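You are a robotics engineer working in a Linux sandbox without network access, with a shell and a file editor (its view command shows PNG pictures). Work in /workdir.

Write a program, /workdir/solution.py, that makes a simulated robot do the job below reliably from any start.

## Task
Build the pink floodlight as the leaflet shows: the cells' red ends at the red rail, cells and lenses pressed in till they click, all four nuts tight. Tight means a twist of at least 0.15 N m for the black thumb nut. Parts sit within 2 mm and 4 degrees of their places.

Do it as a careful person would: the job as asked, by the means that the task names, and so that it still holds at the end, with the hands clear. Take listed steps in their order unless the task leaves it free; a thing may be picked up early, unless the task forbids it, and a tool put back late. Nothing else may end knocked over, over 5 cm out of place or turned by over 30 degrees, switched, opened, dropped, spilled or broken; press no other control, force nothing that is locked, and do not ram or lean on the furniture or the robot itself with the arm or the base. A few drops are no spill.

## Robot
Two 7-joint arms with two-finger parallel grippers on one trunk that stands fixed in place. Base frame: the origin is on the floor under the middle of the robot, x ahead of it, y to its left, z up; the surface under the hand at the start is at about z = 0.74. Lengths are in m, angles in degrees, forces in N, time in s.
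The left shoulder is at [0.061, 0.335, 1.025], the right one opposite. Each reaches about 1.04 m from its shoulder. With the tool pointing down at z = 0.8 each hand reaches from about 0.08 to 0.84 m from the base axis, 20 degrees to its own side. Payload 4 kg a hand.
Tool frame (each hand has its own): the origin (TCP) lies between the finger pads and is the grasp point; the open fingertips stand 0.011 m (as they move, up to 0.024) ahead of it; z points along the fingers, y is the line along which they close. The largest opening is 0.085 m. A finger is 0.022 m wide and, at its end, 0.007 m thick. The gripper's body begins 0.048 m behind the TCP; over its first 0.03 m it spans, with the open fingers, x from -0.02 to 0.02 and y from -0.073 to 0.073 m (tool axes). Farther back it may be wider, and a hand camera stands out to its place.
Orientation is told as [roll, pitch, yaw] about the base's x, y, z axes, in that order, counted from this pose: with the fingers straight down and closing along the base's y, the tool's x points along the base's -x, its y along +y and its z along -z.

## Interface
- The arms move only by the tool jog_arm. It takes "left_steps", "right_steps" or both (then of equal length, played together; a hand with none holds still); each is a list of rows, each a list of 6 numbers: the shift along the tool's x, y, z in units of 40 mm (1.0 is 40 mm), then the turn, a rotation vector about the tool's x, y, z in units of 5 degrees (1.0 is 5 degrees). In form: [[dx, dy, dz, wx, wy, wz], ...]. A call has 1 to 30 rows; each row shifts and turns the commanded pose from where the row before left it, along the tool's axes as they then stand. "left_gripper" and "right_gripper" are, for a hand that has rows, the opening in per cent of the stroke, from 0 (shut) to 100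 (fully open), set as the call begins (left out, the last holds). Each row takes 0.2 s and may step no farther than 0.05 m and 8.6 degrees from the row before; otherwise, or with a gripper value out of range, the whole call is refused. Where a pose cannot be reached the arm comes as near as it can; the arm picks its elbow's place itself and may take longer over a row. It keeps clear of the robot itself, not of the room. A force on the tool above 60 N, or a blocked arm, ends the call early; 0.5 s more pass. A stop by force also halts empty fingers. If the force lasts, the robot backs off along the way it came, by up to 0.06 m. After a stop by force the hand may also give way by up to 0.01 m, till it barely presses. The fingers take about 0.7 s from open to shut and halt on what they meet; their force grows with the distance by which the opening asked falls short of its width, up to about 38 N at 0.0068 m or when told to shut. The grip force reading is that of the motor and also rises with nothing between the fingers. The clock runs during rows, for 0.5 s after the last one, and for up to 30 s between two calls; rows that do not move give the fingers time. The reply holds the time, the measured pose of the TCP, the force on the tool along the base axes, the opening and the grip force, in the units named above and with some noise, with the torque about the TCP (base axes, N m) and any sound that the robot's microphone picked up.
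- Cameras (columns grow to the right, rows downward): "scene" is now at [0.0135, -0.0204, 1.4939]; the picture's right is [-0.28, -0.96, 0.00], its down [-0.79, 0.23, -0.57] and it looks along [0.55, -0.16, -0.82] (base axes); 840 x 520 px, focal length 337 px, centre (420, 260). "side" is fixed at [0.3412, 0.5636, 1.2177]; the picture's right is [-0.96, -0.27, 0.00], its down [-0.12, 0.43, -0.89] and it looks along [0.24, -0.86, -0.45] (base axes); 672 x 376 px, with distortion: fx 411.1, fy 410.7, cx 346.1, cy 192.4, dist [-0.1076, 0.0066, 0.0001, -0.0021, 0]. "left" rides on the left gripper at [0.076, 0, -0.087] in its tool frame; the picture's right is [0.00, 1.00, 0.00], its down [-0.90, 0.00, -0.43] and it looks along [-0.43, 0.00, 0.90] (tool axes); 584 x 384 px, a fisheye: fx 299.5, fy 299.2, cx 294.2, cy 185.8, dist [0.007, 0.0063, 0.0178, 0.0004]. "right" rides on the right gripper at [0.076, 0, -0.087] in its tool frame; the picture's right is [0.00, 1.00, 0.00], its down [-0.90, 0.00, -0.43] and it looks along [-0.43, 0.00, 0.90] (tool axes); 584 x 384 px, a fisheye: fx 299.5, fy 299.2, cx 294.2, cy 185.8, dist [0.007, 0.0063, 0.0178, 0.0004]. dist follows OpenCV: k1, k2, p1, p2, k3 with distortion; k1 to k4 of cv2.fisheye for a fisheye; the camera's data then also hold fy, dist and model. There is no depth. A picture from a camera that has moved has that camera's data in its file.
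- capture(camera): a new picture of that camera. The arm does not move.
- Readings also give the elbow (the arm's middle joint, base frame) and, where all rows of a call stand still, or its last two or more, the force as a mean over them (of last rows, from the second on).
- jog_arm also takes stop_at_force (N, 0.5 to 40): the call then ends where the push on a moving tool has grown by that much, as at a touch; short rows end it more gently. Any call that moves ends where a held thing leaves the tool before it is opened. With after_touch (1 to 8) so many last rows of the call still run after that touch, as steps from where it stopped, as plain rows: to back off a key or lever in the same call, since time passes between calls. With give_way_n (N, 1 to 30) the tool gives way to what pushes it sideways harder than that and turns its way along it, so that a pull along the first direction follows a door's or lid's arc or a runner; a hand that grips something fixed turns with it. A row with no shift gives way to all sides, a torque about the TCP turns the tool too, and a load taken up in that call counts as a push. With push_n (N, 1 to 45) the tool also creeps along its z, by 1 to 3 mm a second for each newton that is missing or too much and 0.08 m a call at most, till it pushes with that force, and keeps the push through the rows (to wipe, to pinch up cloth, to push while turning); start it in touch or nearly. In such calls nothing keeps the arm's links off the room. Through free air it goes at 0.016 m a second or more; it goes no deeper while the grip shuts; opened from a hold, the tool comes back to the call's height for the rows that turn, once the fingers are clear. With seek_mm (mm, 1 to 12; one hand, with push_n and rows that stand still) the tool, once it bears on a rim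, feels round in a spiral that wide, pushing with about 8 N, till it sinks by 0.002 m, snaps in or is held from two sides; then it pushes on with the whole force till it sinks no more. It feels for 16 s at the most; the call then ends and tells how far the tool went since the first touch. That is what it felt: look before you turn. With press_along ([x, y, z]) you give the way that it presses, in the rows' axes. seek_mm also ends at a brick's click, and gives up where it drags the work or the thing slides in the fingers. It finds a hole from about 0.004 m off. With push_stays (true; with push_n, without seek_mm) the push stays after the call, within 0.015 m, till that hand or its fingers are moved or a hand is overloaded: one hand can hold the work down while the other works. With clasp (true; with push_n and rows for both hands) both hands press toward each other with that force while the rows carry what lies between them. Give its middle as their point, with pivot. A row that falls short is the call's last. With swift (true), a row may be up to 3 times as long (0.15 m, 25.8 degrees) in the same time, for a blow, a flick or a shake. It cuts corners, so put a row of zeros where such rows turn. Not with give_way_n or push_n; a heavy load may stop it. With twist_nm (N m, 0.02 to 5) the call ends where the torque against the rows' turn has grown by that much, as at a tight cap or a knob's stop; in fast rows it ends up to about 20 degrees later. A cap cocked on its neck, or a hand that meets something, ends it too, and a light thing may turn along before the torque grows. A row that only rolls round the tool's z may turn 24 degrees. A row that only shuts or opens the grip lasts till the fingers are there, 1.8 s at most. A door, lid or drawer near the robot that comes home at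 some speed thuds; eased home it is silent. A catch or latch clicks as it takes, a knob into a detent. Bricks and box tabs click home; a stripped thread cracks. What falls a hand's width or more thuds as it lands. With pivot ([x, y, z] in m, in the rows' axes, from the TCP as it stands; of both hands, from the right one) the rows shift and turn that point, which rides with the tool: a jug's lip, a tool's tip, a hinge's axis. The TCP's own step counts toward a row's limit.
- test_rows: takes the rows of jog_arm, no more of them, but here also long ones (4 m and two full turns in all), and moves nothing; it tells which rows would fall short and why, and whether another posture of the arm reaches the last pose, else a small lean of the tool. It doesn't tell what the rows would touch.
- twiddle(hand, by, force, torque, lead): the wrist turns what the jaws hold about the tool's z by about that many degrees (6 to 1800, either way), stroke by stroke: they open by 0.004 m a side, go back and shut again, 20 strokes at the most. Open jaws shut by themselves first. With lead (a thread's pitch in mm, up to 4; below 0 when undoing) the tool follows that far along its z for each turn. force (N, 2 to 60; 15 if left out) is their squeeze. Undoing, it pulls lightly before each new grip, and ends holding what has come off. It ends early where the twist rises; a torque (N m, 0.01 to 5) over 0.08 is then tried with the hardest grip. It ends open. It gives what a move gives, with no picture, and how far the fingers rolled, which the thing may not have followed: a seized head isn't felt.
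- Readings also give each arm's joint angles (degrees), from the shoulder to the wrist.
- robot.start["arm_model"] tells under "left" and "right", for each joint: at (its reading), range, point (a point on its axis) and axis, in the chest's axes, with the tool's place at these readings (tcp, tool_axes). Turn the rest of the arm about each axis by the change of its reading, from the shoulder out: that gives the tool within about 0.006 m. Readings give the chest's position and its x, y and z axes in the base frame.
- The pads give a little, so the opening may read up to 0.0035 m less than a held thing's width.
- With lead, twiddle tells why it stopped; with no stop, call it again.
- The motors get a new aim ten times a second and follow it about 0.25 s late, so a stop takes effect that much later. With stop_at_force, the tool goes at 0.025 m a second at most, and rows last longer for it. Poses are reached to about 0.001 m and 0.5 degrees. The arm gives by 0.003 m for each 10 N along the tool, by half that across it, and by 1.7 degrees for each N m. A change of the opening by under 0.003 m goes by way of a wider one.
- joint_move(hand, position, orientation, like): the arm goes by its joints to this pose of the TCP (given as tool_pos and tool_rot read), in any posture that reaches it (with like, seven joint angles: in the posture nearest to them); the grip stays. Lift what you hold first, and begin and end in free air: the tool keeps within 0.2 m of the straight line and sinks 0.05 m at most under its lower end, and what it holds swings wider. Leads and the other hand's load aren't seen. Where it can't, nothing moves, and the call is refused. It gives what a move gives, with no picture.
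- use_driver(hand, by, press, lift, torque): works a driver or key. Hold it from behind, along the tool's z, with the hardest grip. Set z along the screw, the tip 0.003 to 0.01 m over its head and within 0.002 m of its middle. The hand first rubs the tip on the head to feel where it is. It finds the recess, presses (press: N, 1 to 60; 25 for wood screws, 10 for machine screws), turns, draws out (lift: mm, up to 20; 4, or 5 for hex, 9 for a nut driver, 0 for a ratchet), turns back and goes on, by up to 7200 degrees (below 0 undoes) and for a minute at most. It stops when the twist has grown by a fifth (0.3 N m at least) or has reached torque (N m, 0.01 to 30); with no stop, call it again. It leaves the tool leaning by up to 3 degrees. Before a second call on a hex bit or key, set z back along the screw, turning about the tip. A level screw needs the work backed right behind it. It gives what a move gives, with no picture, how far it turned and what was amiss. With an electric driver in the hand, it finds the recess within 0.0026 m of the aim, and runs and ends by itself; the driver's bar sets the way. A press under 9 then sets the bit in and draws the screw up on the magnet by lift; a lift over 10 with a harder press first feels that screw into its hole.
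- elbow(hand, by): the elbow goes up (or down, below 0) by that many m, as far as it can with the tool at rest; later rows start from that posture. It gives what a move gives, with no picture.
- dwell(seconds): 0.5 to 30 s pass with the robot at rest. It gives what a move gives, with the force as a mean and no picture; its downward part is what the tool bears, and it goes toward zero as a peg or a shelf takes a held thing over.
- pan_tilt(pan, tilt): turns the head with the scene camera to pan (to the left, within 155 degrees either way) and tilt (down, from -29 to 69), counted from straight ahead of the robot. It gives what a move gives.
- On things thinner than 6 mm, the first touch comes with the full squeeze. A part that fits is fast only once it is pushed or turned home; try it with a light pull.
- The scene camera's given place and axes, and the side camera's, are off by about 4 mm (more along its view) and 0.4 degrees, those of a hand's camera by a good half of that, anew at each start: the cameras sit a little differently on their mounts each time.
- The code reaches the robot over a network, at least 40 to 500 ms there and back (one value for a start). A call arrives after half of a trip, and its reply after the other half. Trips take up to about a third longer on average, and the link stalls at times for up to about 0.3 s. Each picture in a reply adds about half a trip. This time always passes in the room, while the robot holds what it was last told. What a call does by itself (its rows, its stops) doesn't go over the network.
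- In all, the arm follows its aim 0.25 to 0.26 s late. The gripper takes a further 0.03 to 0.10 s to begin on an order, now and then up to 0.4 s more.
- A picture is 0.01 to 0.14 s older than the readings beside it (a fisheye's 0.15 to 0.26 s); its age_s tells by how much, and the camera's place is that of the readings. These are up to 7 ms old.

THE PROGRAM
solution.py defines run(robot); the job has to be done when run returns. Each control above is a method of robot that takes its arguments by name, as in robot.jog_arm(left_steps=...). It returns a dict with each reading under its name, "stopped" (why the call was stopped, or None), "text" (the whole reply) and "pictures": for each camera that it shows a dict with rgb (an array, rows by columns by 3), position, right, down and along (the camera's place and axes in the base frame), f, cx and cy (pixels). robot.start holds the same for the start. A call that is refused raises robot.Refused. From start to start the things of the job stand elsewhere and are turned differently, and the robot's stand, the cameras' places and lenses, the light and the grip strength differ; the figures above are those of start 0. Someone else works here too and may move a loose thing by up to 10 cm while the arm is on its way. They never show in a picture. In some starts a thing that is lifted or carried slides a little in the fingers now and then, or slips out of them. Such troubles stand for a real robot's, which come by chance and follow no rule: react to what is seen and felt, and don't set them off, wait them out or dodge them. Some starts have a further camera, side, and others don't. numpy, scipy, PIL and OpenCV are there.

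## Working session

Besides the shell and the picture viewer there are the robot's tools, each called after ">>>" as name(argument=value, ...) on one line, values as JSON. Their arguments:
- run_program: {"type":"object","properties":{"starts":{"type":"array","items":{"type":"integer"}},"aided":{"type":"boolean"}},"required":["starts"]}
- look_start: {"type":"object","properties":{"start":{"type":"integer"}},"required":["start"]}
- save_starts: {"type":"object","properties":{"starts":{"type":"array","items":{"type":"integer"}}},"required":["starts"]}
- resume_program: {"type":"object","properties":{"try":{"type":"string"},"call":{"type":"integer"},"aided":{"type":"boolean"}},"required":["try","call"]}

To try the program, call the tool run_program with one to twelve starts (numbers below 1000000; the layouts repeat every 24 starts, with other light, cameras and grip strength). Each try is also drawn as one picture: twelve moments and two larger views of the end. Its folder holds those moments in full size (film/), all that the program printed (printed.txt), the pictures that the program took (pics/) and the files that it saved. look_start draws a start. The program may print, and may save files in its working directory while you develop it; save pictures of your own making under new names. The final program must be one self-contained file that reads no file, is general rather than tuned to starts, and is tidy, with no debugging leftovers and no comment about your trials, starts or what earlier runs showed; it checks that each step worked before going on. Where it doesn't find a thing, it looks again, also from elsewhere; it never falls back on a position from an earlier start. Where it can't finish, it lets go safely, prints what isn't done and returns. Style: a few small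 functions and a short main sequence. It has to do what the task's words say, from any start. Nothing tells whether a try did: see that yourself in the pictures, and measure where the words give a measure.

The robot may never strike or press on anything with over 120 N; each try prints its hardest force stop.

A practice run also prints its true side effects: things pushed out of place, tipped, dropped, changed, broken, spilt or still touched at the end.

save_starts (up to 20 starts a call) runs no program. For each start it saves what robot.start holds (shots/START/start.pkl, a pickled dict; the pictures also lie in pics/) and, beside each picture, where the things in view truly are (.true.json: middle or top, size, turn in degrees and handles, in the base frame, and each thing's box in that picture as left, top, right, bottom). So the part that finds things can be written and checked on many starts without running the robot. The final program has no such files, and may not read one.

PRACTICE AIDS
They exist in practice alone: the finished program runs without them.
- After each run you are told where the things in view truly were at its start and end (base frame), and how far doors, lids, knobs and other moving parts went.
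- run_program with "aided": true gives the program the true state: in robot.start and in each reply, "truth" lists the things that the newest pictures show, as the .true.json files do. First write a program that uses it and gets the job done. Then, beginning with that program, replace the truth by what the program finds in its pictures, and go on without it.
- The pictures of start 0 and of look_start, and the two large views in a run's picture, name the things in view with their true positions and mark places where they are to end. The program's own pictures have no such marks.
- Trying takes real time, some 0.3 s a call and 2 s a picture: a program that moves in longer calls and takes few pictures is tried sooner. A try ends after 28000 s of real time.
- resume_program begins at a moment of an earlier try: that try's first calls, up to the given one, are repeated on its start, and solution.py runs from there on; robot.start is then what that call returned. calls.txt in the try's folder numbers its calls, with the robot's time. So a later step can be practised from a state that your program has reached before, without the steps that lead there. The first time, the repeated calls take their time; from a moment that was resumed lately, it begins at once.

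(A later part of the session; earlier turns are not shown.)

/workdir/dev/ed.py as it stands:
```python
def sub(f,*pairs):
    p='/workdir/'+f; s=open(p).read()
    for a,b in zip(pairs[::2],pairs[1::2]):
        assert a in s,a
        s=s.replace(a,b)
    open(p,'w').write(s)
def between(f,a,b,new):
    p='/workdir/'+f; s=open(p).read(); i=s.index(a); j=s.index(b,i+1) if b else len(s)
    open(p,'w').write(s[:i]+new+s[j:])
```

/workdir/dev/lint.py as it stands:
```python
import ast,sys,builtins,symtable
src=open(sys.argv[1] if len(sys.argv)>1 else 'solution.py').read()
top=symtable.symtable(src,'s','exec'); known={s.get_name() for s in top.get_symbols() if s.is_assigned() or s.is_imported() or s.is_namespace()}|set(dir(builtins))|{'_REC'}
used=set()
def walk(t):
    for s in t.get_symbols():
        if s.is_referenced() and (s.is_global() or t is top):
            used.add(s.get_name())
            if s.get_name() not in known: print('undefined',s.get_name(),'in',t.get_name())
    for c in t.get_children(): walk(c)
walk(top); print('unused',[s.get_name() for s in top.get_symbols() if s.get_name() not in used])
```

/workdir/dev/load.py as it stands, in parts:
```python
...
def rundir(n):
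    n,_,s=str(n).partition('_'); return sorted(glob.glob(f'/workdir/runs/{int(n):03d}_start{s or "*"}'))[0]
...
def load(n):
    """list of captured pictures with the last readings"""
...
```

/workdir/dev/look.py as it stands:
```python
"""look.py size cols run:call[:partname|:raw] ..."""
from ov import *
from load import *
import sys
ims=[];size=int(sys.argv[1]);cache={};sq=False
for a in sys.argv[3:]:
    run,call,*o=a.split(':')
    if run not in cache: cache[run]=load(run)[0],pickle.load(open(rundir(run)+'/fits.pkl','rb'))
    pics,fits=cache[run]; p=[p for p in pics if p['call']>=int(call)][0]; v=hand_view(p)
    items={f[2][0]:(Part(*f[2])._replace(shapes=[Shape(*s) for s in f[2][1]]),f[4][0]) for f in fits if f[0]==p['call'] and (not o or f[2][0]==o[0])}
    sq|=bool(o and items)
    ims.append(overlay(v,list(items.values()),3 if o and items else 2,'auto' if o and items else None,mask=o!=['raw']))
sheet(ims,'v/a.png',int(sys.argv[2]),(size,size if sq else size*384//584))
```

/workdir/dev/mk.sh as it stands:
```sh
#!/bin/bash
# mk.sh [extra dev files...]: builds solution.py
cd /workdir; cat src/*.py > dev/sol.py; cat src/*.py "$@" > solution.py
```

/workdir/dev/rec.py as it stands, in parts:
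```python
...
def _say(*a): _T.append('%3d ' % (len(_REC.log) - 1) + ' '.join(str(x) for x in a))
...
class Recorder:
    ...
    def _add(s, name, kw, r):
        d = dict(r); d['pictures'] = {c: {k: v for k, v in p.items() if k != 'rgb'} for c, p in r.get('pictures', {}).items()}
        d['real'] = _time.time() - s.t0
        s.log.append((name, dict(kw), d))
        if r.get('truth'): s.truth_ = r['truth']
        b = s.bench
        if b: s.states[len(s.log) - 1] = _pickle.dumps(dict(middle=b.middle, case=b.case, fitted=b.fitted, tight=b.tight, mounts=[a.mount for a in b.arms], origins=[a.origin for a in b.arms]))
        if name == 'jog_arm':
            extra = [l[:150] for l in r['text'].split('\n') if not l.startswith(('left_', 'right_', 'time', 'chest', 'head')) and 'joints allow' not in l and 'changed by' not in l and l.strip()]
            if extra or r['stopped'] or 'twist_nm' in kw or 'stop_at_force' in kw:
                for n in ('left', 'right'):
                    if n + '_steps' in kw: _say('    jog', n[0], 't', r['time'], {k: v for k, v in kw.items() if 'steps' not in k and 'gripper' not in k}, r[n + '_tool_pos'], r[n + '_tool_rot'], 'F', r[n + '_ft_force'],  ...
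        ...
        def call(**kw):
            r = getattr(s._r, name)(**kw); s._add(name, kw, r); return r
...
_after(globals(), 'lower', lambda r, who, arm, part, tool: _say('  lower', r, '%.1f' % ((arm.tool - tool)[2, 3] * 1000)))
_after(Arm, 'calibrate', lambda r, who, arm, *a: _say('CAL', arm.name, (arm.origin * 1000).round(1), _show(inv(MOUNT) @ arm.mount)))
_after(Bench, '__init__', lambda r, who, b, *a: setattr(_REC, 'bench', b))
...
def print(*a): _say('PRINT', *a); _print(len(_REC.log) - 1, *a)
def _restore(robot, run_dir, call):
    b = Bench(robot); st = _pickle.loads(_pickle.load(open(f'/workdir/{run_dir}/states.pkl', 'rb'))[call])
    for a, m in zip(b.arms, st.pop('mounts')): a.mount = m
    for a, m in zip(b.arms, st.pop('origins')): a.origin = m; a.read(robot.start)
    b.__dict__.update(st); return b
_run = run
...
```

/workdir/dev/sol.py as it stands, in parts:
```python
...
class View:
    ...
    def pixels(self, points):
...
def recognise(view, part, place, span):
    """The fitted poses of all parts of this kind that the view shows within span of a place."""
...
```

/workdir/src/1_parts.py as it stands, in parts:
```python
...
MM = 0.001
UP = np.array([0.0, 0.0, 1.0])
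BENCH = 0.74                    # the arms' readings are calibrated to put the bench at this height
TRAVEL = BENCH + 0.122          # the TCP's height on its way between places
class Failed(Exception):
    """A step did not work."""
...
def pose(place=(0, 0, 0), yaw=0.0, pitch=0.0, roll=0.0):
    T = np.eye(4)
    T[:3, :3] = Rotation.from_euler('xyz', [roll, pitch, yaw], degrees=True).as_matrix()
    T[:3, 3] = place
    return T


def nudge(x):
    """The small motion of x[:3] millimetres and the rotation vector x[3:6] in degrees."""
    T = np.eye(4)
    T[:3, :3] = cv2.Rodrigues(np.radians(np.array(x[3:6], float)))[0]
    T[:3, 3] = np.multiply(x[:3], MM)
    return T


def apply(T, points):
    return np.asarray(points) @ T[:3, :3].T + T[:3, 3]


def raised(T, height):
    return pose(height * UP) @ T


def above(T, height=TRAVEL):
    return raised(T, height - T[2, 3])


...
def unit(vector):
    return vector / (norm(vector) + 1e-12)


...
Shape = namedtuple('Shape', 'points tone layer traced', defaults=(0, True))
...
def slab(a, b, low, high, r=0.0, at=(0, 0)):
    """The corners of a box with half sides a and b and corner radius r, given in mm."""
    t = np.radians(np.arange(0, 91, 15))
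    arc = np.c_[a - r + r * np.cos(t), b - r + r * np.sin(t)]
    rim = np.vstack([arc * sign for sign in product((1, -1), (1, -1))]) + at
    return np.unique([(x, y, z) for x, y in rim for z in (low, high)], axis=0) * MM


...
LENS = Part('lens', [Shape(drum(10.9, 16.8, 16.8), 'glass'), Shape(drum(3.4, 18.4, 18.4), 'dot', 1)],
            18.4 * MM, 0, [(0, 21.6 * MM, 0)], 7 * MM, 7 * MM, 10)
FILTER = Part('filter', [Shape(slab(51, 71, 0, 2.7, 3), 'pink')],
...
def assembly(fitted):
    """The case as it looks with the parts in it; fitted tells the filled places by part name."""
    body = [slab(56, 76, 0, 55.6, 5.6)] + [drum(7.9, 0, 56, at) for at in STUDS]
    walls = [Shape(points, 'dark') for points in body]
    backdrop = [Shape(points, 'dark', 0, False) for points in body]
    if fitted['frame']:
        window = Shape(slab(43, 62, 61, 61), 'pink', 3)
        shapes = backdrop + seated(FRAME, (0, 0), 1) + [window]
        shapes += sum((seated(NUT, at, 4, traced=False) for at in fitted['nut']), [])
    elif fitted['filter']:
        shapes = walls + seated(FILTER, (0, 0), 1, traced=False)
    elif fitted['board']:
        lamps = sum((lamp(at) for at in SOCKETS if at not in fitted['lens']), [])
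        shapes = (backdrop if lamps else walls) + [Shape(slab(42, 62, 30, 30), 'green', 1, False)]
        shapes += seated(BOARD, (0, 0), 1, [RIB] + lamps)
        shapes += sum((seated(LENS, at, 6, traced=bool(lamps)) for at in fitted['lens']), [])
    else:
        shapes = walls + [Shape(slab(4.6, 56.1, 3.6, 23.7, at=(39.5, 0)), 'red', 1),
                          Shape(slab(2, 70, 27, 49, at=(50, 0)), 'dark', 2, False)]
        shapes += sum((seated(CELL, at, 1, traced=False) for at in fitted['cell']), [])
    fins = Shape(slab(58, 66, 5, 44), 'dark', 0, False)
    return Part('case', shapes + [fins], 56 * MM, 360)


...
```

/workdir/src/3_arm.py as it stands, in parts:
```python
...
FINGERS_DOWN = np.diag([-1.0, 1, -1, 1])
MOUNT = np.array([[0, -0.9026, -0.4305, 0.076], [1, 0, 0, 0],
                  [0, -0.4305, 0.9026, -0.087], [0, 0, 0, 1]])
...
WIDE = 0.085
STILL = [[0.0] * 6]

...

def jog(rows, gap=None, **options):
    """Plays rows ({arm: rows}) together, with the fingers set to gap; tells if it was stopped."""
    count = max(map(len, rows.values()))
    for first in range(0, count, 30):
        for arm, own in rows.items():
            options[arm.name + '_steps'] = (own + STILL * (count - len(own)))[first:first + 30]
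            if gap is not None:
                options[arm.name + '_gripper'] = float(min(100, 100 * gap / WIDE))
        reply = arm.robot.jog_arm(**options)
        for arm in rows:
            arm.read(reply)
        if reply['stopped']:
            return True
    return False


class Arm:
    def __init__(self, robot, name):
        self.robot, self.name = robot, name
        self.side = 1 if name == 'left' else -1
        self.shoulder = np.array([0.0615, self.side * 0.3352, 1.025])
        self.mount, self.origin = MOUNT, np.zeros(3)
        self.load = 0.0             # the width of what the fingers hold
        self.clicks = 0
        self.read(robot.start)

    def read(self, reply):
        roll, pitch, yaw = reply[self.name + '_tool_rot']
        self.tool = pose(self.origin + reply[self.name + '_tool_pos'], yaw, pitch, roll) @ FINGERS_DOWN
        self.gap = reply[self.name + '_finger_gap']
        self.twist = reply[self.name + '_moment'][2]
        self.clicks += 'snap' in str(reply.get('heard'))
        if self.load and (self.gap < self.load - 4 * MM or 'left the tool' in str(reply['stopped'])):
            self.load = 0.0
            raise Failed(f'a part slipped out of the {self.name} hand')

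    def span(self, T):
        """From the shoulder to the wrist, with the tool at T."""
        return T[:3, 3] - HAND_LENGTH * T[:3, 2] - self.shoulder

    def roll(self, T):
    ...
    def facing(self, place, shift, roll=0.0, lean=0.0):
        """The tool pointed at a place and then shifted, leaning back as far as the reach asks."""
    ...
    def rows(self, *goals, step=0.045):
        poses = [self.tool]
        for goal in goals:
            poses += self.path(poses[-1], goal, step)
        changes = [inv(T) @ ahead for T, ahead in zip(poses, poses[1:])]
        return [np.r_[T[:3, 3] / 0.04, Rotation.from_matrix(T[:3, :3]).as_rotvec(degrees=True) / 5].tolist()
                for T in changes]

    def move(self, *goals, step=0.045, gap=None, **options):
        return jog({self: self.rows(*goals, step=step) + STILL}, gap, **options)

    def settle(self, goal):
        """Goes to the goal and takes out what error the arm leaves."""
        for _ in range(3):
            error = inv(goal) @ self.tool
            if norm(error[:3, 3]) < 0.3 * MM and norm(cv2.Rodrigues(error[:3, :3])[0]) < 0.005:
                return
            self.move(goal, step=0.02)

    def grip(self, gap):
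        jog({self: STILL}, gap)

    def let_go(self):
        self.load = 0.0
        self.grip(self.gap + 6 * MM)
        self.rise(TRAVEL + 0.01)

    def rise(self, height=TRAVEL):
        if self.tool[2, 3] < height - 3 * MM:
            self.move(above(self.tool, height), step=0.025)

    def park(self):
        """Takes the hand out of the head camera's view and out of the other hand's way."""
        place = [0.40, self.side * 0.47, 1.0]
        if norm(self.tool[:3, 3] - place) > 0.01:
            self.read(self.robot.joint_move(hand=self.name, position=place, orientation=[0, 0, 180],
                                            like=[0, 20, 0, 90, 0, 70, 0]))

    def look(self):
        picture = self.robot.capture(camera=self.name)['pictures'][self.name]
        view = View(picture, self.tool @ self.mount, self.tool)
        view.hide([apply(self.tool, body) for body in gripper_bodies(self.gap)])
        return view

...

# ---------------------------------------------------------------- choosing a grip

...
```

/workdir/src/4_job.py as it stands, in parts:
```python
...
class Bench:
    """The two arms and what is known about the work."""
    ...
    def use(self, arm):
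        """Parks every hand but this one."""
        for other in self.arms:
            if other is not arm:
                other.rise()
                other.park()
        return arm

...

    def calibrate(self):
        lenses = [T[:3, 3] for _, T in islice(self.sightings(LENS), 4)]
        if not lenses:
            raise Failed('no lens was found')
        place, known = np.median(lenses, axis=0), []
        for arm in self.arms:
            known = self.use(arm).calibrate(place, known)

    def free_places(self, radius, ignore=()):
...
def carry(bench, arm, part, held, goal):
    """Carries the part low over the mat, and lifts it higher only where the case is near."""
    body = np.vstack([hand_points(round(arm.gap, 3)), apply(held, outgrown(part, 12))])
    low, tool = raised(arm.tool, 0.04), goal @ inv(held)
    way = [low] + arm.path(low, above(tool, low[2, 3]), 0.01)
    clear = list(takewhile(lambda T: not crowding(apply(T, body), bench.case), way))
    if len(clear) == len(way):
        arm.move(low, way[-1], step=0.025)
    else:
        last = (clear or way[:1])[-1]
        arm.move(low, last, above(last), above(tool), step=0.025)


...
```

```bash
cd /workdir && grep -E "pop|out of reach" runs/*/trace.txt | sed -E 's/runs.//; s/.trace.txt//' | cut -c1-250 | sed -E 's/F \[.*g 0/g 0/' | head -16; python dev/look.py 400 3 17_4:337:case 17_12:479:case 17_12:567:case
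```

```text
012_start3: 64     jog r t 118.9 {} [0.5145, 0.1674, 0.7997] [-8.4, 1.9, 84.1] g 0.0179  heard: pop
013_start23:178     jog r t 317.9 {} [0.7106, -0.1296, 0.8361] [0.1, -8.7, -179.2] g 0.0288  right hand out of reach, approached as far as the arm can: row 2 (row 2: joint 4 at its end (1 is at the shoulder); short by 0.0
013_start4: 77     jog l t 143.4 {} [0.7575, 0.0549, 0.8005] [-5.8, 6.5, -179.8] g 0.0179  left hand out of reach, approached as far as the arm can: row 1 (row 1: joint 4 at its end (1 is at the shoulder); short by 0.005 m 
013_start4: 79     jog l t 145.9 {'stop_at_force': 4} [0.7571, 0.0541, 0.7966] [-6.0, 6.4, 179.7] g 0.0179  left hand out of reach, approached as far as the arm can: row 2 (row 2: joint 4 at its end (1 is at the shoulder); 
013_start4: 82     jog l t 148.3 {} [0.7582, 0.055, 0.7991] [-5.8, 6.5, 179.7] g 0.0179  left hand out of reach, approached as far as the arm can: row 1 (row 1: joint 4 at its end (1 is at the shoulder); short by 0.004 m a
013_start4: 84     jog l t 150.4 {} [0.7581, 0.0539, 0.8001] [-5.8, 6.6, -179.8] g 0.0179  left hand out of reach, approached as far as the arm can: row 1 (row 1: joint 4 at its end (1 is at the shoulder); short by 0.004 
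013_start4: 88     jog l t 158.8 {} [0.757, 0.0538, 0.8013] [-6.1, 6.5, 179.7] g 0.0237  left hand out of reach, approached as far as the arm can: row 2 (row 2: joint 4 at its end (1 is at the shoulder); short by 0.024 m a
013_start4:261     jog l t 393.0 {} [0.7421, 0.0552, 0.8026] [0.2, 9.2, 179.5] g 0.0281  heard: pop
017_start1:227     jog r t 349.4 {} [0.7035, -0.0893, 0.8005] [-0.2, 0.1, 179.4] g 0.0276  heard: pop
017_start1:381     jog r t 553.2 {} [0.6536, -0.0101, 0.8004] [0.2, 0.0, -179.1] g 0.0274  heard: pop
017_start12:409     jog r t 605.2 {} [0.7271, -0.2314, 0.8008] [-0.3, 0.0, 180.0] g 0.0276  heard: pop
017_start13:232     jog r t 355.7 {} [0.7041, -0.0902, 0.8009] [0.1, 3.0, 179.8] g 0.0276  heard: pop
017_start18:298     jog r t 421.5 {} [0.6973, -0.1984, 0.8005] [-0.1, 0.0, -179.3] g 0.028  heard: pop
017_start4:260     jog l t 383.8 {} [0.7296, 0.0582, 0.8031] [-0.1, 5.9, 180.0] g 0.0284  heard: pop
017_start5:407     jog r t 585.4 {} [0.7705, -0.0829, 0.8013] [-0.2, 12.0, 179.1] g 0.0271  heard: pop
```

View /workdir/v/a.png

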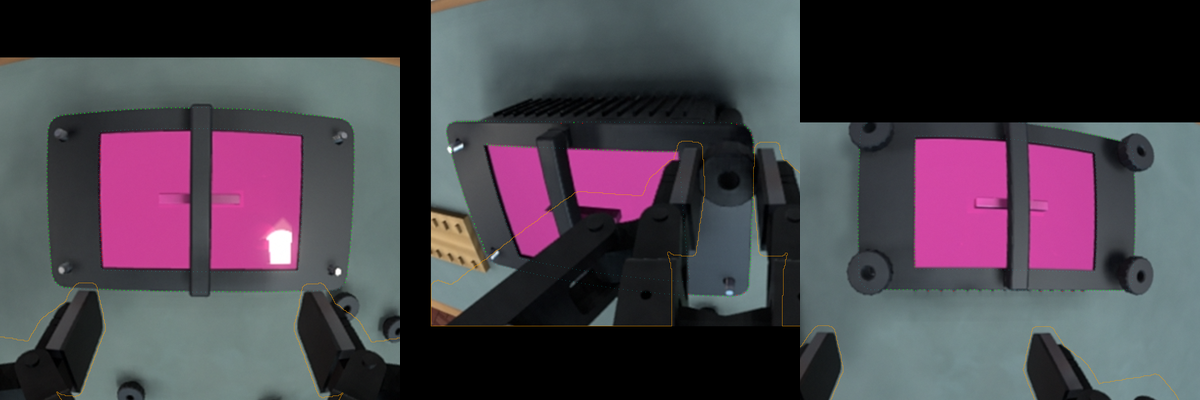

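```bash
cd /workdir && python - <<'E'
import pickle,numpy as np
np.set_printoptions(precision=1,suppress=True,linewidth=200)
for s,c,arm in ((1,227,'right'),(13,232,'right'),(18,298,'right'),(4,260,'left'),(12,409,'right')):
    log=pickle.load(open(f'/workdir/runs/017_start{s}/log.pkl','rb'))
    for i in range(c-1,c+2):
        n,kw,r=log[i]; p=np.array(r[arm+'_tool_pos'])
        L=[t for t in r['truth'] if 'lens' in t['name'] and np.linalg.norm(p[:2]-t['centre'][:2])<.045]+[t for t in r['truth'] if 'case' in t['name']]
        print(s,i,p*1000,r[arm+'_ft_force'],r.get('heard'),[(*(np.array(t['centre'])*1000).round().astype(int).tolist(),int(t['yaw']),t['tilt']) for t in L])
E
```

```text
1 226 [703.8 -89.3 800.7] [-0.4, 0.9, 1.5] snap [(704, -89, 779, -91, 0), (704, -49, 779, 149, 0), (681, -50, 775, -90, 0)]
1 227 [703.5 -89.3 800.5] [-0.1, -0.2, 0.4] pop [(704, -89, 779, -91, 0), (704, -49, 779, 149, 0), (681, -50, 775, -90, 0)]
1 228 [702.9 -88.  871.1] [-0.1, 0.3, 0.1] None [(704, -89, 779, -91, 0), (704, -49, 779, 149, 0), (681, -50, 775, -90, 0)]
13 231 [704.2 -90.2 801. ] [0.6, -0.8, 0.3] snap [(706, -90, 779, 125, 0), (706, -50, 779, -162, 0), (681, -51, 775, -90, 0)]
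13 232 [704.1 -90.2 800.9] [0.4, 0.0, -0.3] pop [(706, -91, 779, 125, 0), (706, -50, 779, -162, 0), (681, -51, 775, -90, 0)]
13 233 [704.6 -89.7 873. ] [0.4, 0.3, -0.2] None [(706, -91, 779, 125, 0), (706, -50, 779, -162, 0), (681, -51, 775, -90, 0)]
18 297 [ 697.3 -198.   800.7] [-0.5, -0.2, -0.2] snap [(696, -158, 779, -74, 0), (697, -198, 779, -91, 0), (720, -157, 775, -90, 0)]
18 298 [ 697.3 -198.4  800.5] [0.0, -0.9, -0.2] pop [(696, -158, 779, -75, 0), (696, -198, 779, -91, 0), (720, -158, 775, -89, 0)]
18 299 [ 697.1 -197.9  873.1] [0.7, -0.3, 1.1] None [(696, -158, 779, -75, 0), (696, -198, 779, -91, 0), (720, -158, 775, -89, 0)]
4 259 [729.6  58.1 802.7] [0.7, 0.1, 0.3] snap [(732, 58, 779, 127, 0), (732, 18, 779, -104, 0), (756, 18, 775, -90, 0)]
4 260 [729.6  58.2 803.1] [0.5, 0.0, -0.2] pop [(732, 58, 779, 127, 0), (732, 18, 779, -104, 0), (756, 19, 775, -90, 0)]
4 261 [732.3  57.8 871.5] [-0.3, 0.9, -1.0] None [(732, 58, 779, 127, 0), (732, 18, 779, -104, 0), (756, 19, 775, -90, 0)]
12 408 [ 727.1 -231.4  801. ] [-0.4, 0.2, 0.0] snap [(727, -231, 779, -97, 0), (727, -191, 779, 179, 0), (751, -191, 775, -90, 0)]
12 409 [ 727.1 -231.4  800.8] [0.2, 0.3, 0.8] pop [(727, -231, 779, -97, 0), (727, -191, 779, 179, 0), (751, -192, 775, -90, 0)]
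12 410 [ 727.1 -231.7  872.4] [0.2, 0.3, 0.0] None [(727, -231, 779, -97, 0), (727, -191, 779, 179, 0), (751, -192, 775, -90, 0)]
```

```bash
cd /workdir && python - <<'E'
import pickle,numpy as np,glob,re
np.set_printoptions(precision=0,suppress=True,linewidth=200)
for f in sorted(glob.glob('/workdir/runs/01[237]*/log.pkl')):
    log=pickle.load(open(f,'rb'))
    for i,(n,kw,r) in enumerate(log):
        if 'held thing' in str(r.get('stopped')):
            arm='left' if 'left_steps' in kw else 'right'; q=[l[2] for l in log[:i] if 'time' in l[2]][-1]
            print(f[14:26],i,r['stopped'][:20],'of',len(kw[arm+'_steps']),np.array(q[arm+'_tool_pos'])*1000,np.array(r[arm+'_tool_pos'])*1000,q[arm+'_finger_gap'],r[arm+'_finger_gap'],r[arm+'_tool_rot'],r.get('heard'))
E
python dev/look.py 400 3 17_18:316:raw 17_18:305:raw 17_18:307:raw
```

```text
012_start1/l 48 stopped in row 8 (le of 24 [503. 223. 766.] [533. 166. 863.] 0.0182 0.0 [4.6, -9.8, 111.0] None
013_start13/ 47 stopped in row 8 (ri of 19 [500. 144. 766.] [534. 103. 862.] 0.0181 0.0 [-0.1, -1.4, -88.5] None
013_start13/ 115 stopped in row 8 (le of 10 [585. 244. 779.] [634.  80. 863.] 0.0178 0.0001 [0.1, 9.0, -178.8] None
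017_start13/ 101 stopped in row 10 (l of 19 [585. 245. 778.] [624. 116. 819.] 0.0181 0.0 [0.0, 10.4, -178.4] None
017_start18/ 313 stopped in row 28 (r of 28 [ 759. -382.  768.] [ 722. -171.  864.] 0.0061 0.0 [0.0, 0.1, -99.6] None
017_start7/l 74 stopped in row 10 (l of 19 [563. 295. 773.] [614. 150. 814.] 0.0181 0.0 [3.7, 15.2, 142.5] None
```

View /workdir/v/a.png

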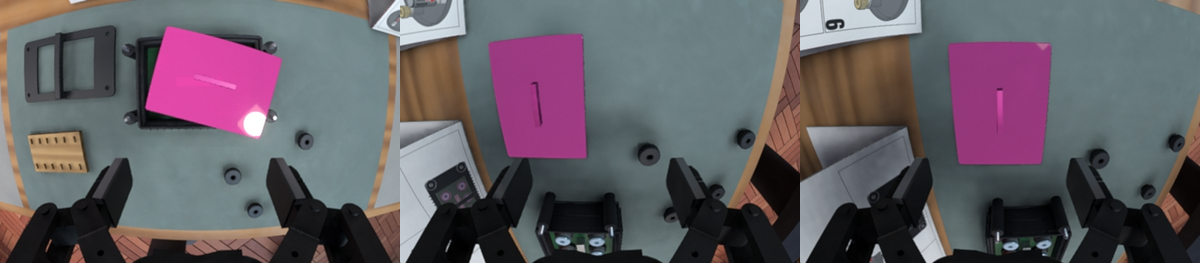

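```bash
cd /workdir/dev
python - <<'E'
from ed import *
sub('src/1_parts.py',"BENCH = 0.74                    # the arms' readings are calibrated to put the bench at this height","BENCH = 0.74                    # the height of the bench",
"21.6 * MM, 0)], 7 * MM, 7 * MM, 10)","21.6 * MM, 0)], 8.7 * MM, 7 * MM, 10)",
"window = Shape(slab(43, 62, 61, 61), 'pink', 3)","window = Shape(slab(43, 62, 61, 61), 'pink', 3, False)")
between('src/3_arm.py',"def jog(","    def span(",'''def jog(rows, gap=None, **options):
    """Plays rows ({arm: rows}) together, with the fingers set to gap; tells if it was stopped."""
    count = max(map(len, rows.values()))
    for first in range(0, count, 30):
        for arm, own in rows.items():
            options[arm.name + '_steps'] = (own + STILL * (count - len(own)))[first:first + 30]
            if gap is not None:
                options[arm.name + '_gripper'] = float(min(100, 100 * gap / WIDE))
        reply = arm.robot.jog_arm(**options)
        for arm in rows:
            arm.follow(options, reply)
        if reply['stopped']:
            return True
    return False


class Arm:
    """One arm: tool is the measured pose of its hand, aim the commanded one."""

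    def __init__(self, robot, name):
        self.robot, self.name = robot, name
        self.side = 1 if name == 'left' else -1
        self.shoulder = np.array([0.0615, self.side * 0.3352, 1.025])
        self.mount = MOUNT
        self.load = 0.0             # the width of what the fingers hold
        self.clicks = 0             # parts heard to click in, less those heard to pop out
        self.read(robot.start)
        self.aim = self.tool

    def read(self, reply):
        roll, pitch, yaw = reply[self.name + '_tool_rot']
        self.tool = pose(reply[self.name + '_tool_pos'], yaw, pitch, roll) @ FINGERS_DOWN
        self.gap = reply[self.name + '_finger_gap']
        self.twist = reply[self.name + '_moment'][2]
        heard = str(reply.get('heard'))
        self.clicks += heard.count('snap') - heard.count('pop')

    def follow(self, call, reply):
        """Takes in the outcome of a jog."""
        self.read(reply)
        start = self.aim
        for row in call[self.name + '_steps']:
            self.aim = self.aim @ nudge(row * ROW_UNITS)
        if reply['stopped'] and 'stop_at_force' in call:
            way = unit((self.aim - start)[:3, 3])
            self.aim = pose(way * (way @ (self.tool - start)[:3, 3])) @ start
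        elif reply['stopped']:
            self.aim = self.tool
        elif 'twist_nm' in call:
            self.aim = above(self.aim, self.tool[2, 3])
        if self.load and (self.gap < self.load - 4 * MM or 'left the tool' in str(reply['stopped'])):
            self.load = 0.0
            raise Failed(f'a part slipped out of the {self.name} hand')

''')
sub('src/3_arm.py',"STILL = [[0.0] * 6]","ROW_UNITS = np.array([40, 40, 40, 5, 5, 5])     # mm and degrees\nSTILL = [[0.0] * 6]",
"poses = [self.tool]","poses = [self.aim]")
between('src/3_arm.py',"    def settle(","    def look(",'''    def settle(self, goal):
        """Goes to the goal and gives the arm time to take out its error."""
        self.move(goal, step=0.02)
        for _ in range(3):
            if norm((self.tool - goal)[:3, 3]) > 0.6 * MM:
                jog({self: STILL * 4})

    def grip(self, gap):
        jog({self: STILL}, gap)

    def let_go(self, slack=8 * MM):
        self.load = 0.0
        self.grip(self.gap + slack)
        self.move(raised(self.aim, 0.015), step=6 * MM)
        self.rise()

    def rise(self):
        if self.aim[2, 3] < TRAVEL - 3 * MM:
            self.move(above(self.aim), step=0.025)

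    def park(self):
        """Takes the hand out of the head camera's view and out of the other hand's way."""
        place = [0.40, self.side * 0.47, 1.0]
        if norm(self.tool[:3, 3] - place) > 0.01:
            self.read(self.robot.joint_move(hand=self.name, position=place, orientation=[0, 0, 180],
                                            like=[0, 20, 0, 90, 0, 70, 0]))
            self.aim = pose(place, 180) @ FINGERS_DOWN

''')
between('src/3_arm.py',"    def calibrate(","# ---------------------------------------------------------------- choosing",'''    def calibrate(self, place):
        """Finds how the camera sits on the hand, from several views of the lenses round a place."""
        lenses, sights = [], []
        for roll, lean, aside in ((-120, 0, 0.07), (-70, 22, -0.06), (-20, 0, 0.08),
                                  (20, 25, -0.08), (70, 22, 0.06), (120, 0, -0.07)):
            jog({self: self.rows(self.facing(place, (0, aside, -0.125), roll, lean)) + STILL * 5}, WIDE)
            view = self.look()
            for T in recognise(view, LENS, place, 0.11):
                top = apply(T, (0, 0, 17 * MM))
                if all(norm(top - lens) > 0.018 for lens in lenses):
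                    lenses.append(top)
                sights.append((view, norm(top - lenses, axis=1).argmin(), view.pixels(top)))
        if len(sights) < len(lenses) + 4:
            raise Failed(f'the {self.name} camera sees too few lenses to be calibrated')

        def errors(x):
            tops = lenses + np.pad(x[6:].reshape(-1, 2), ((0, 0), (0, 1))) * MM
            for view, _, _ in sights:
                view.camera = view.tool @ MOUNT @ nudge(x)
            misses = [(view.pixels(tops[i]) - pixel) / 0.4 for view, i, pixel in sights]
            return np.concatenate(misses + [x[:6] / (3, 3, 3, 0.3, 0.3, 0.3)])

        x = least_squares(errors, np.zeros(6 + 2 * len(lenses)), loss='soft_l1').x
        self.mount = MOUNT @ nudge(least_squares(errors, x, loss='cauchy', f_scale=2).x)


''')
sub('src/4_job.py','''        place, known = np.median(lenses, axis=0), []
        for arm in self.arms:
            known = self.use(arm).calibrate(place, known)
''','''        for arm in self.arms:
            self.use(arm).calibrate(np.median(lenses, axis=0))
''',"low, tool = raised(arm.tool, 0.04)","low, tool = raised(arm.aim, 0.04)")
sub('dev/rec.py',", origins=[a.origin for a in b.arms]","","(arm.origin * 1000).round(1), ","",
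"    for a, m in zip(b.arms, st.pop('origins')): a.origin = m; a.read(robot.start)\n","    st.pop('origins', 0)\n")
E
cd ..; cat > dev/x2.py <<'E'


def run(robot):
    bench = Bench(robot)
    bench.use(None)
    arm = bench.arms[1]
    for place, yaw, lean in (((.5, -.1, .80), 150, 0), ((.75, -.12, .86), 180, -9), ((.55, .1, .80), 250, 0), ((.68, -.2, .86), 180, 0), ((.5, -.1, .80), 150, 0), ((.75, -.12, .86), 180, -9)):
        goal = pose(place, 0, lean) @ pose(yaw=yaw) @ FINGERS_DOWN
        arm.move(raised(goal, .06), goal, step=0.025)
        out = []
        for _ in range(7):
            out.append('%.1f,%.1f,%.1f' % tuple((arm.tool - goal)[:3, 3] * 1000))
            jog({arm: STILL * 3})
        _say(*out)
E
dev/mk.sh dev/x2.py dev/rec.py; python dev/lint.py
```

```text
undefined let_go in slide_case
unused ['THREAD_LENGTH', 'nearer_pose', 'slide_case', 'screw_down', '_restore']
```

>>> run_program(starts=[5], aided=true)

```text
start 5: the program ran to its end; ended at 86 s after 50 calls; force stops 0; side effects: none; picture: runs/018_start5/film.png
truly, at the start (base frame, m): floodlight case middle [0.754, -0.123, 0.775], turned -90.0 degrees; lamp board middle [0.649, -0.348, 0.748], turned -90.0 degrees; pink filter middle [0.794, -0.348, 0.746], turned -90.0 degrees; front frame middle [0.794, 0.102, 0.751], turned -90.0 degrees; lithium cell middle [0.568, 0.185, 0.749], turned -1.0 degrees; lithium cell middle [0.648, 0.14, 0.759], turned 84.0 degrees; lithium cell middle [0.565, 0.092, 0.749], turned -29.0 degrees; lamp lens middle [0.53, 0.01, 0.749], turned 65.0 degrees; lamp lens middle [0.521, -0.086, 0.749], turned 10.0 degrees; lamp lens middle [0.57, -0.035, 0.749], turned -97.0 degrees; lamp lens middle [0.666, -0.005,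 0.749], turned -68.0 degrees; lamp lens middle [0.622, -0.058, 0.749], turned -90.0 degrees; lamp lens middle [0.648, -0.13, 0.749], turned -62.0 degrees; black thumb nut middle [0.553, -0.17, 0.748], turned -97.0 degrees; black thumb nut middle [0.527, -0.229, 0.748], turned -99.0 degrees; black thumb nut middle [0.622, -0.171, 0.748], turned -90.0 degrees
truly, at the end (base frame, m): floodlight case middle [0.754, -0.123, 0.775], turned -90.0 degrees; lamp board middle [0.649, -0.348, 0.748], turned -90.0 degrees; pink filter middle [0.794, -0.348, 0.746], turned -90.0 degrees; front frame middle [0.794, 0.102, 0.751], turned -90.0 degrees; lithium cell middle [0.568, 0.185, 0.749], turned -1.0 degrees; lithium cell middle [0.648, 0.14, 0.759], turned 84.0 degrees; lithium cell middle [0.565, 0.092, 0.749], turned -29.0 degrees; lamp lens middle [0.53, 0.01, 0.749], turned 65.0 degrees; lamp lens middle [0.521, -0.086, 0.749], turned 10.0 degrees; lamp lens middle [0.57, -0.035, 0.749], turned -97.0 degrees; lamp lens middle [0.666, -0.005, 0.749], turned -68.0 degrees; lamp lens middle [0.622, -0.058, 0.749], turned -90.0 degrees; lamp lens middle [0.648, -0.13, 0.749], turned -62.0 degrees; black thumb nut middle [0.553, -0.17, 0.748], turned -97.0 degrees; black thumb nut middle [0.527, -0.229, 0.748], turned -99.0 degrees; black thumb nut middle [0.622, -0.171, 0.748], turned -90.0 degrees
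real 63 cpu 0
```

```bash
cd /workdir && cat runs/018_start5/trace.txt
```

```text
 10 0.5,-0.8,0.3 0.6,-0.8,0.6 0.5,-0.8,0.5 0.6,-0.8,0.6 0.6,-0.8,0.6 0.6,-0.8,0.6 0.6,-0.8,0.6
 18 -2.0,0.5,1.0 -2.0,0.6,1.0 -2.0,0.6,1.0 -2.0,0.7,1.0 -2.0,0.7,1.0 -2.0,0.7,1.0 -2.0,0.6,1.0
 26 -0.1,-0.5,-0.6 -0.1,-0.2,-0.3 -0.1,-0.2,-0.4 -0.1,-0.2,-0.4 -0.1,-0.2,-0.4 -0.1,-0.2,-0.4 -0.1,-0.2,-0.4
 34 -0.1,-0.3,0.5 -0.1,-0.3,0.9 -0.1,-0.3,0.8 -0.1,-0.3,0.8 -0.1,-0.3,0.8 -0.1,-0.3,0.8 -0.1,-0.3,0.8
 42 -0.8,-0.8,-0.2 -0.6,-0.8,0.1 -0.6,-0.8,0.0 -0.6,-0.7,0.0 -0.6,-0.8,0.0 -0.6,-0.8,0.0 -0.6,-0.7,0.0
 50 0.3,0.6,1.2 0.2,0.6,1.4 0.2,0.6,1.3 0.2,0.6,1.3 0.2,0.6,1.4 0.2,0.6,1.3 0.2,0.6,1.4
```

```bash
cd /workdir && cat > dev/x2.py <<'E'


def run(robot):
    bench = Bench(robot)
    bench.use(None)
    arm = bench.arms[1]
    for mode in ('tiny', 'slow', 'fb'):
      _say(mode)
      for place, yaw, lean in (((.5, -.1, .82), 150, 0), ((.75, -.12, .87), 180, -12), ((.55, .1, .82), 250, 0), ((.68, -.2, .87), 180, 0), ((.5, -.1, .82), 150, 0), ((.77, -.08, .87), 180, -15)):
        goal = pose(place, 0, lean) @ pose(yaw=yaw) @ FINGERS_DOWN
        arm.move(raised(goal, .06), goal, step=0.025)
        out = []; off = np.zeros(3)
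        for _ in range(6):
            e = (arm.tool - goal)[:3, 3]
            out.append('%.1f,%.1f,%.1f' % tuple(e * 1000))
            if mode == 'fb': off -= 0.5 * e
            d = 0.29 * MM if mode == 'tiny' else 5.9 * MM
            goal = raised(goal, -d)
            arm.move(pose(off) @ goal, step=d / 2.9)
        _say(*out)
E
dev/mk.sh dev/x2.py dev/rec.py
```

```text
(no output)
```

>>> run_program(starts=[5], aided=true)

```text
start 5: the program ran to its end; ended at 232 s after 128 calls; force stops 0; side effects: none; picture: runs/019_start5/film.png
truly, at the start (base frame, m): floodlight case middle [0.754, -0.123, 0.775], turned -90.0 degrees; lamp board middle [0.649, -0.348, 0.748], turned -90.0 degrees; pink filter middle [0.794, -0.348, 0.746], turned -90.0 degrees; front frame middle [0.794, 0.102, 0.751], turned -90.0 degrees; lithium cell middle [0.568, 0.185, 0.749], turned -1.0 degrees; lithium cell middle [0.648, 0.14, 0.759], turned 84.0 degrees; lithium cell middle [0.565, 0.092, 0.749], turned -29.0 degrees; lamp lens middle [0.53, 0.01, 0.749], turned 65.0 degrees; lamp lens middle [0.521, -0.086, 0.749], turned 10.0 degrees; lamp lens middle [0.57, -0.035, 0.749], turned -97.0 degrees; lamp lens middle [0.666, -0.005, 0.749], turned -68.0 degrees; lamp lens middle [0.622, -0.058, 0.749], turned -90.0 degrees; lamp lens middle [0.648, -0.13, 0.749], turned -62.0 degrees; black thumb nut middle [0.553, -0.17, 0.748], turned -97.0 degrees; black thumb nut middle [0.527, -0.229, 0.748], turned -99.0 degrees; black thumb nut middle [0.622, -0.171, 0.748], turned -90.0 degrees
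truly, at the end (base frame, m): floodlight case middle [0.754, -0.123, 0.775], turned -90.0 degrees; lamp board middle [0.649, -0.348, 0.748], turned -90.0 degrees; pink filter middle [0.794, -0.348, 0.746], turned -90.0 degrees; front frame middle [0.794, 0.102, 0.751], turned -90.0 degrees; lithium cell middle [0.568, 0.185, 0.749], turned -1.0 degrees; lithium cell middle [0.648, 0.14, 0.759], turned 84.0 degrees; lithium cell middle [0.565, 0.092, 0.749], turned -29.0 degrees; lamp lens middle [0.53, 0.01, 0.749], turned 65.0 degrees; lamp lens middle [0.521, -0.086, 0.749], turned 10.0 degrees; lamp lens middle [0.57, -0.035, 0.749], turned -97.0 degrees; lamp lens middle [0.666, -0.005, 0.749], turned -68.0 degrees; lamp lens middle [0.622, -0.058, 0.749], turned -90.0 degrees; lamp lens middle [0.648, -0.13, 0.749], turned -62.0 degrees; black thumb nut middle [0.553, -0.17, 0.748], turned -97.0 degrees; black thumb nut middle [0.527, -0.229, 0.748], turned -99.0 degrees; black thumb nut middle [0.622, -0.171, 0.748], turned -90.0 degrees
real 228 cpu 1
```

```bash
cd /workdir && cut -c1-150 runs/019_start5/trace.txt
```

```text
  2 tiny
  9 0.3,-0.9,-0.4 0.3,-0.8,-1.0 -0.5,0.2,-0.5 -0.4,0.2,-0.2 -0.4,0.2,-0.9 0.5,0.0,-0.7
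 16 -1.1,-0.1,-1.5 -1.1,-0.1,-1.1 -1.1,-0.1,-0.9 -0.5,0.0,-1.3 -0.4,0.0,-0.9 -0.5,0.2,-1.7
 23 -1.2,0.6,-0.8 -0.8,-1.0,-1.2 -0.3,0.1,-1.1 -0.3,0.1,-0.7 -0.6,-0.8,-1.2 -0.6,-0.7,-1.0
 30 -0.5,-0.7,-1.3 -0.4,-0.7,-1.0 -0.4,-0.7,-0.7 0.6,0.2,-0.7 -0.3,0.0,-0.4 -0.3,0.0,-0.0
 37 -0.1,-1.0,-1.0 0.0,-1.0,-0.4 -0.9,-0.7,-1.2 -0.5,0.2,-0.8 -0.7,-0.7,-0.4 0.0,-0.2,-0.5
 44 -0.1,0.9,-1.4 -0.2,0.0,-1.1 0.8,0.6,-1.0 0.6,0.2,-0.5 0.5,0.3,-0.5 -0.5,0.7,-1.0
 44 slow
 51 -1.0,0.1,-1.0 -0.2,-0.1,-1.5 0.0,-0.2,-1.8 0.1,-0.2,-1.6 0.6,0.3,-1.8 0.6,0.3,-1.5
 58 -0.5,-0.5,-2.5 0.3,-0.4,-1.8 0.4,-0.1,-1.7 0.5,-0.1,-1.6 -0.3,0.0,-2.4 0.1,0.1,-2.3
 65 -1.4,1.2,-1.6 -0.9,0.4,-1.5 0.3,0.0,-1.7 0.2,-0.2,-1.7 0.4,-0.2,-1.6 0.6,0.3,-2.2
 72 -0.7,0.4,-1.2 -0.3,0.6,-1.8 -0.4,0.6,-2.3 0.6,-0.2,-2.4 1.1,-0.1,-2.7 0.5,0.0,-2.8
 79 0.2,0.1,-2.4 0.5,0.6,-2.6 0.1,-0.4,-2.6 0.4,-0.3,-2.7 -0.1,-0.7,-3.3 0.2,-0.4,-3.2
 86 0.6,0.0,-3.4 0.5,0.5,-2.8 1.0,-0.5,-2.9 0.9,-0.2,-3.1 0.6,-0.3,-3.7 0.6,0.0,-3.7
 86 fb
 93 0.4,-0.5,-4.2 -0.1,1.0,-2.1 0.5,1.1,0.2 0.5,-0.5,-0.1 -0.5,0.0,0.1 0.6,-0.5,-1.0
100 -0.2,-0.8,-3.1 0.0,0.3,-2.1 0.8,0.0,-1.1 0.6,0.1,-0.5 0.3,-0.2,-0.4 0.2,-0.1,0.9
107 0.0,0.5,-3.4 -0.4,-0.2,-1.3 0.1,-0.7,-0.5 0.4,-0.3,-1.4 -0.3,0.4,-0.1 -0.1,0.9,0.0
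114 0.1,-0.6,-1.4 0.3,-0.2,-1.3 -0.5,0.2,-1.5 0.5,0.4,-0.7 0.1,-0.4,0.4 -0.2,-0.1,0.2
121 -0.3,-0.1,-3.9 1.2,0.4,-1.6 0.9,-0.8,-0.1 0.2,0.4,0.0 -0.5,-0.1,-0.5 -0.5,-0.1,0.7
128 0.6,-0.7,-1.2 0.5,-0.3,-1.1 0.2,-0.4,-2.1 -0.5,-0.1,-1.0 -0.2,-0.1,-0.9 -0.4,-0.1,0.2
```

```bash
cd /workdir && cat > dev/t20.py <<'E'
from ov import *
from load import *
import sys
P=lambda r,arm:pose(r[arm+'_tool_pos'],*r[arm+'_tool_rot'][::-1])@FINGERS_DOWN
def rnd(C,p,a):
    e=Rotation.from_matrix((C@FINGERS_DOWN)[:3,:3]).as_euler('xyz',degrees=True)
    return pose(C[:3,3].round(p),*e.round(a)[::-1])@FINGERS_DOWN
for runs in (['19_5'],['17_1','17_4']):
 for mode in ('none','pos','pos+ang1','pos+ang2','row','call'):
  E=[]
  for run in runs:
   log=pickle.load(open(rundir(run)+'/log.pkl','rb'))
   for arm in ('left','right'):
    C=None
    for i,(name,kw,r) in enumerate(log):
        if name=='joint_move' and kw['hand']==arm: C=pose(kw['position'],*kw['orientation'][::-1])@FINGERS_DOWN
        if arm+'_steps' in kw and C is not None:
            for row in kw[arm+'_steps']:
                x=np.array(row)*[40,40,40,5,5,5]
                if mode=='row': x[:3]=x[:3].round(1)
                C=C@nudge(x)
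                if mode[:3]=='pos': C=rnd(C,4,{'pos':9,'pos+ang1':1,'pos+ang2':2}[mode])
            if mode=='call': C=rnd(C,4,1)
            if not r['stopped'] and (run=='19_5' or kw.get('stop_at_force')==5): E.append(np.r_[(P(r,arm)-C)[:3,3]*1000,Rotation.from_matrix(P(r,arm)[:3,:3]@C[:3,:3].T).as_rotvec(degrees=True)])
        if name=='jog_arm' and r['stopped']: C=None
  print(runs,mode,np.mean(E,0),np.std(E,0))
E
python dev/t20.py
```

```text
['19_5'] none [ 0.12 -0.12 -2.06  0.03  0.01  0.03] [0.58 0.47 1.09 0.09 0.1  0.13]
['19_5'] pos [-0.28 -0.65 -0.06  0.03  0.01  0.03] [0.64 0.53 0.91 0.09 0.1  0.13]
['19_5'] pos+ang1 [-1.1   2.25  0.97  0.13  0.12  0.35] [1.5  1.07 1.23 0.26 0.26 0.31]
['19_5'] pos+ang2 [-0.34 -1.51  0.06  0.04  0.   -0.02] [0.7  0.75 1.05 0.09 0.1  0.13]
['19_5'] row [-0.57  0.27 -0.04  0.03  0.01  0.03] [0.5  0.45 0.48 0.09 0.1  0.13]
['19_5'] call [ 0.16 -0.09 -1.61  0.03  0.01  0.03] [0.59 0.47 1.01 0.09 0.1  0.13]
['17_1', '17_4'] none [-0.01 -0.09 -0.15 -0.05  0.02 -0.04] [0.49 0.59 0.59 0.16 0.13 0.17]
['17_1', '17_4'] pos [-0.08 -0.08 -0.   -0.05  0.02 -0.04] [0.6  0.78 0.59 0.16 0.13 0.17]
['17_1', '17_4'] pos+ang1 [-0.02  0.01 -0.14  0.01  0.04 -0.11] [1.19 0.85 0.66 0.15 0.25 0.31]
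['17_1', '17_4'] pos+ang2 [-0.09  0.   -0.06 -0.04  0.02 -0.03] [0.58 0.66 0.57 0.17 0.13 0.16]
['17_1', '17_4'] row [-0.08 -0.1  -0.12 -0.05  0.02 -0.04] [0.43 0.56 0.51 0.16 0.13 0.17]
['17_1', '17_4'] call [-0.03 -0.02 -0.16 -0.02  0.05 -0.06] [0.48 0.58 0.63 0.16 0.13 0.22]
```

```bash
cd /workdir && sed -i "s/for mode in (.*/for mode in ('row','row1','row2','row3'):/; s/if mode=='row': x\[:3\]=x\[:3\].round(1)/x[:3]=x[:3].round(1); x[3:]=x[3:].round(int(mode[3:] or 9))/" dev/t20.py && python dev/t20.py
```

```text
['19_5'] row [-0.57  0.27 -0.04  0.03  0.01  0.03] [0.5  0.45 0.48 0.09 0.1  0.13]
['19_5'] row1 [-1.44  1.78 -0.19  0.04 -0.05  0.92] [1.87 1.77 0.65 0.11 0.19 0.3 ]
['19_5'] row2 [-0.13 -0.01 -0.03  0.07  0.02  0.01] [0.48 0.43 0.47 0.08 0.1  0.14]
['19_5'] row3 [-0.57  0.28 -0.03  0.04  0.    0.04] [0.5  0.45 0.48 0.09 0.1  0.13]
['17_1', '17_4'] row [-0.08 -0.1  -0.12 -0.05  0.02 -0.04] [0.43 0.56 0.51 0.16 0.13 0.17]
['17_1', '17_4'] row1 [ 0.06 -0.26 -0.14 -0.04 -0.03 -0.11] [1.27 0.79 0.66 0.19 0.18 0.33]
['17_1', '17_4'] row2 [-0.07 -0.09 -0.12 -0.04  0.02 -0.03] [0.43 0.55 0.5  0.16 0.13 0.16]
['17_1', '17_4'] row3 [-0.08 -0.1  -0.12 -0.05  0.02 -0.04] [0.44 0.56 0.51 0.16 0.13 0.17]
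```

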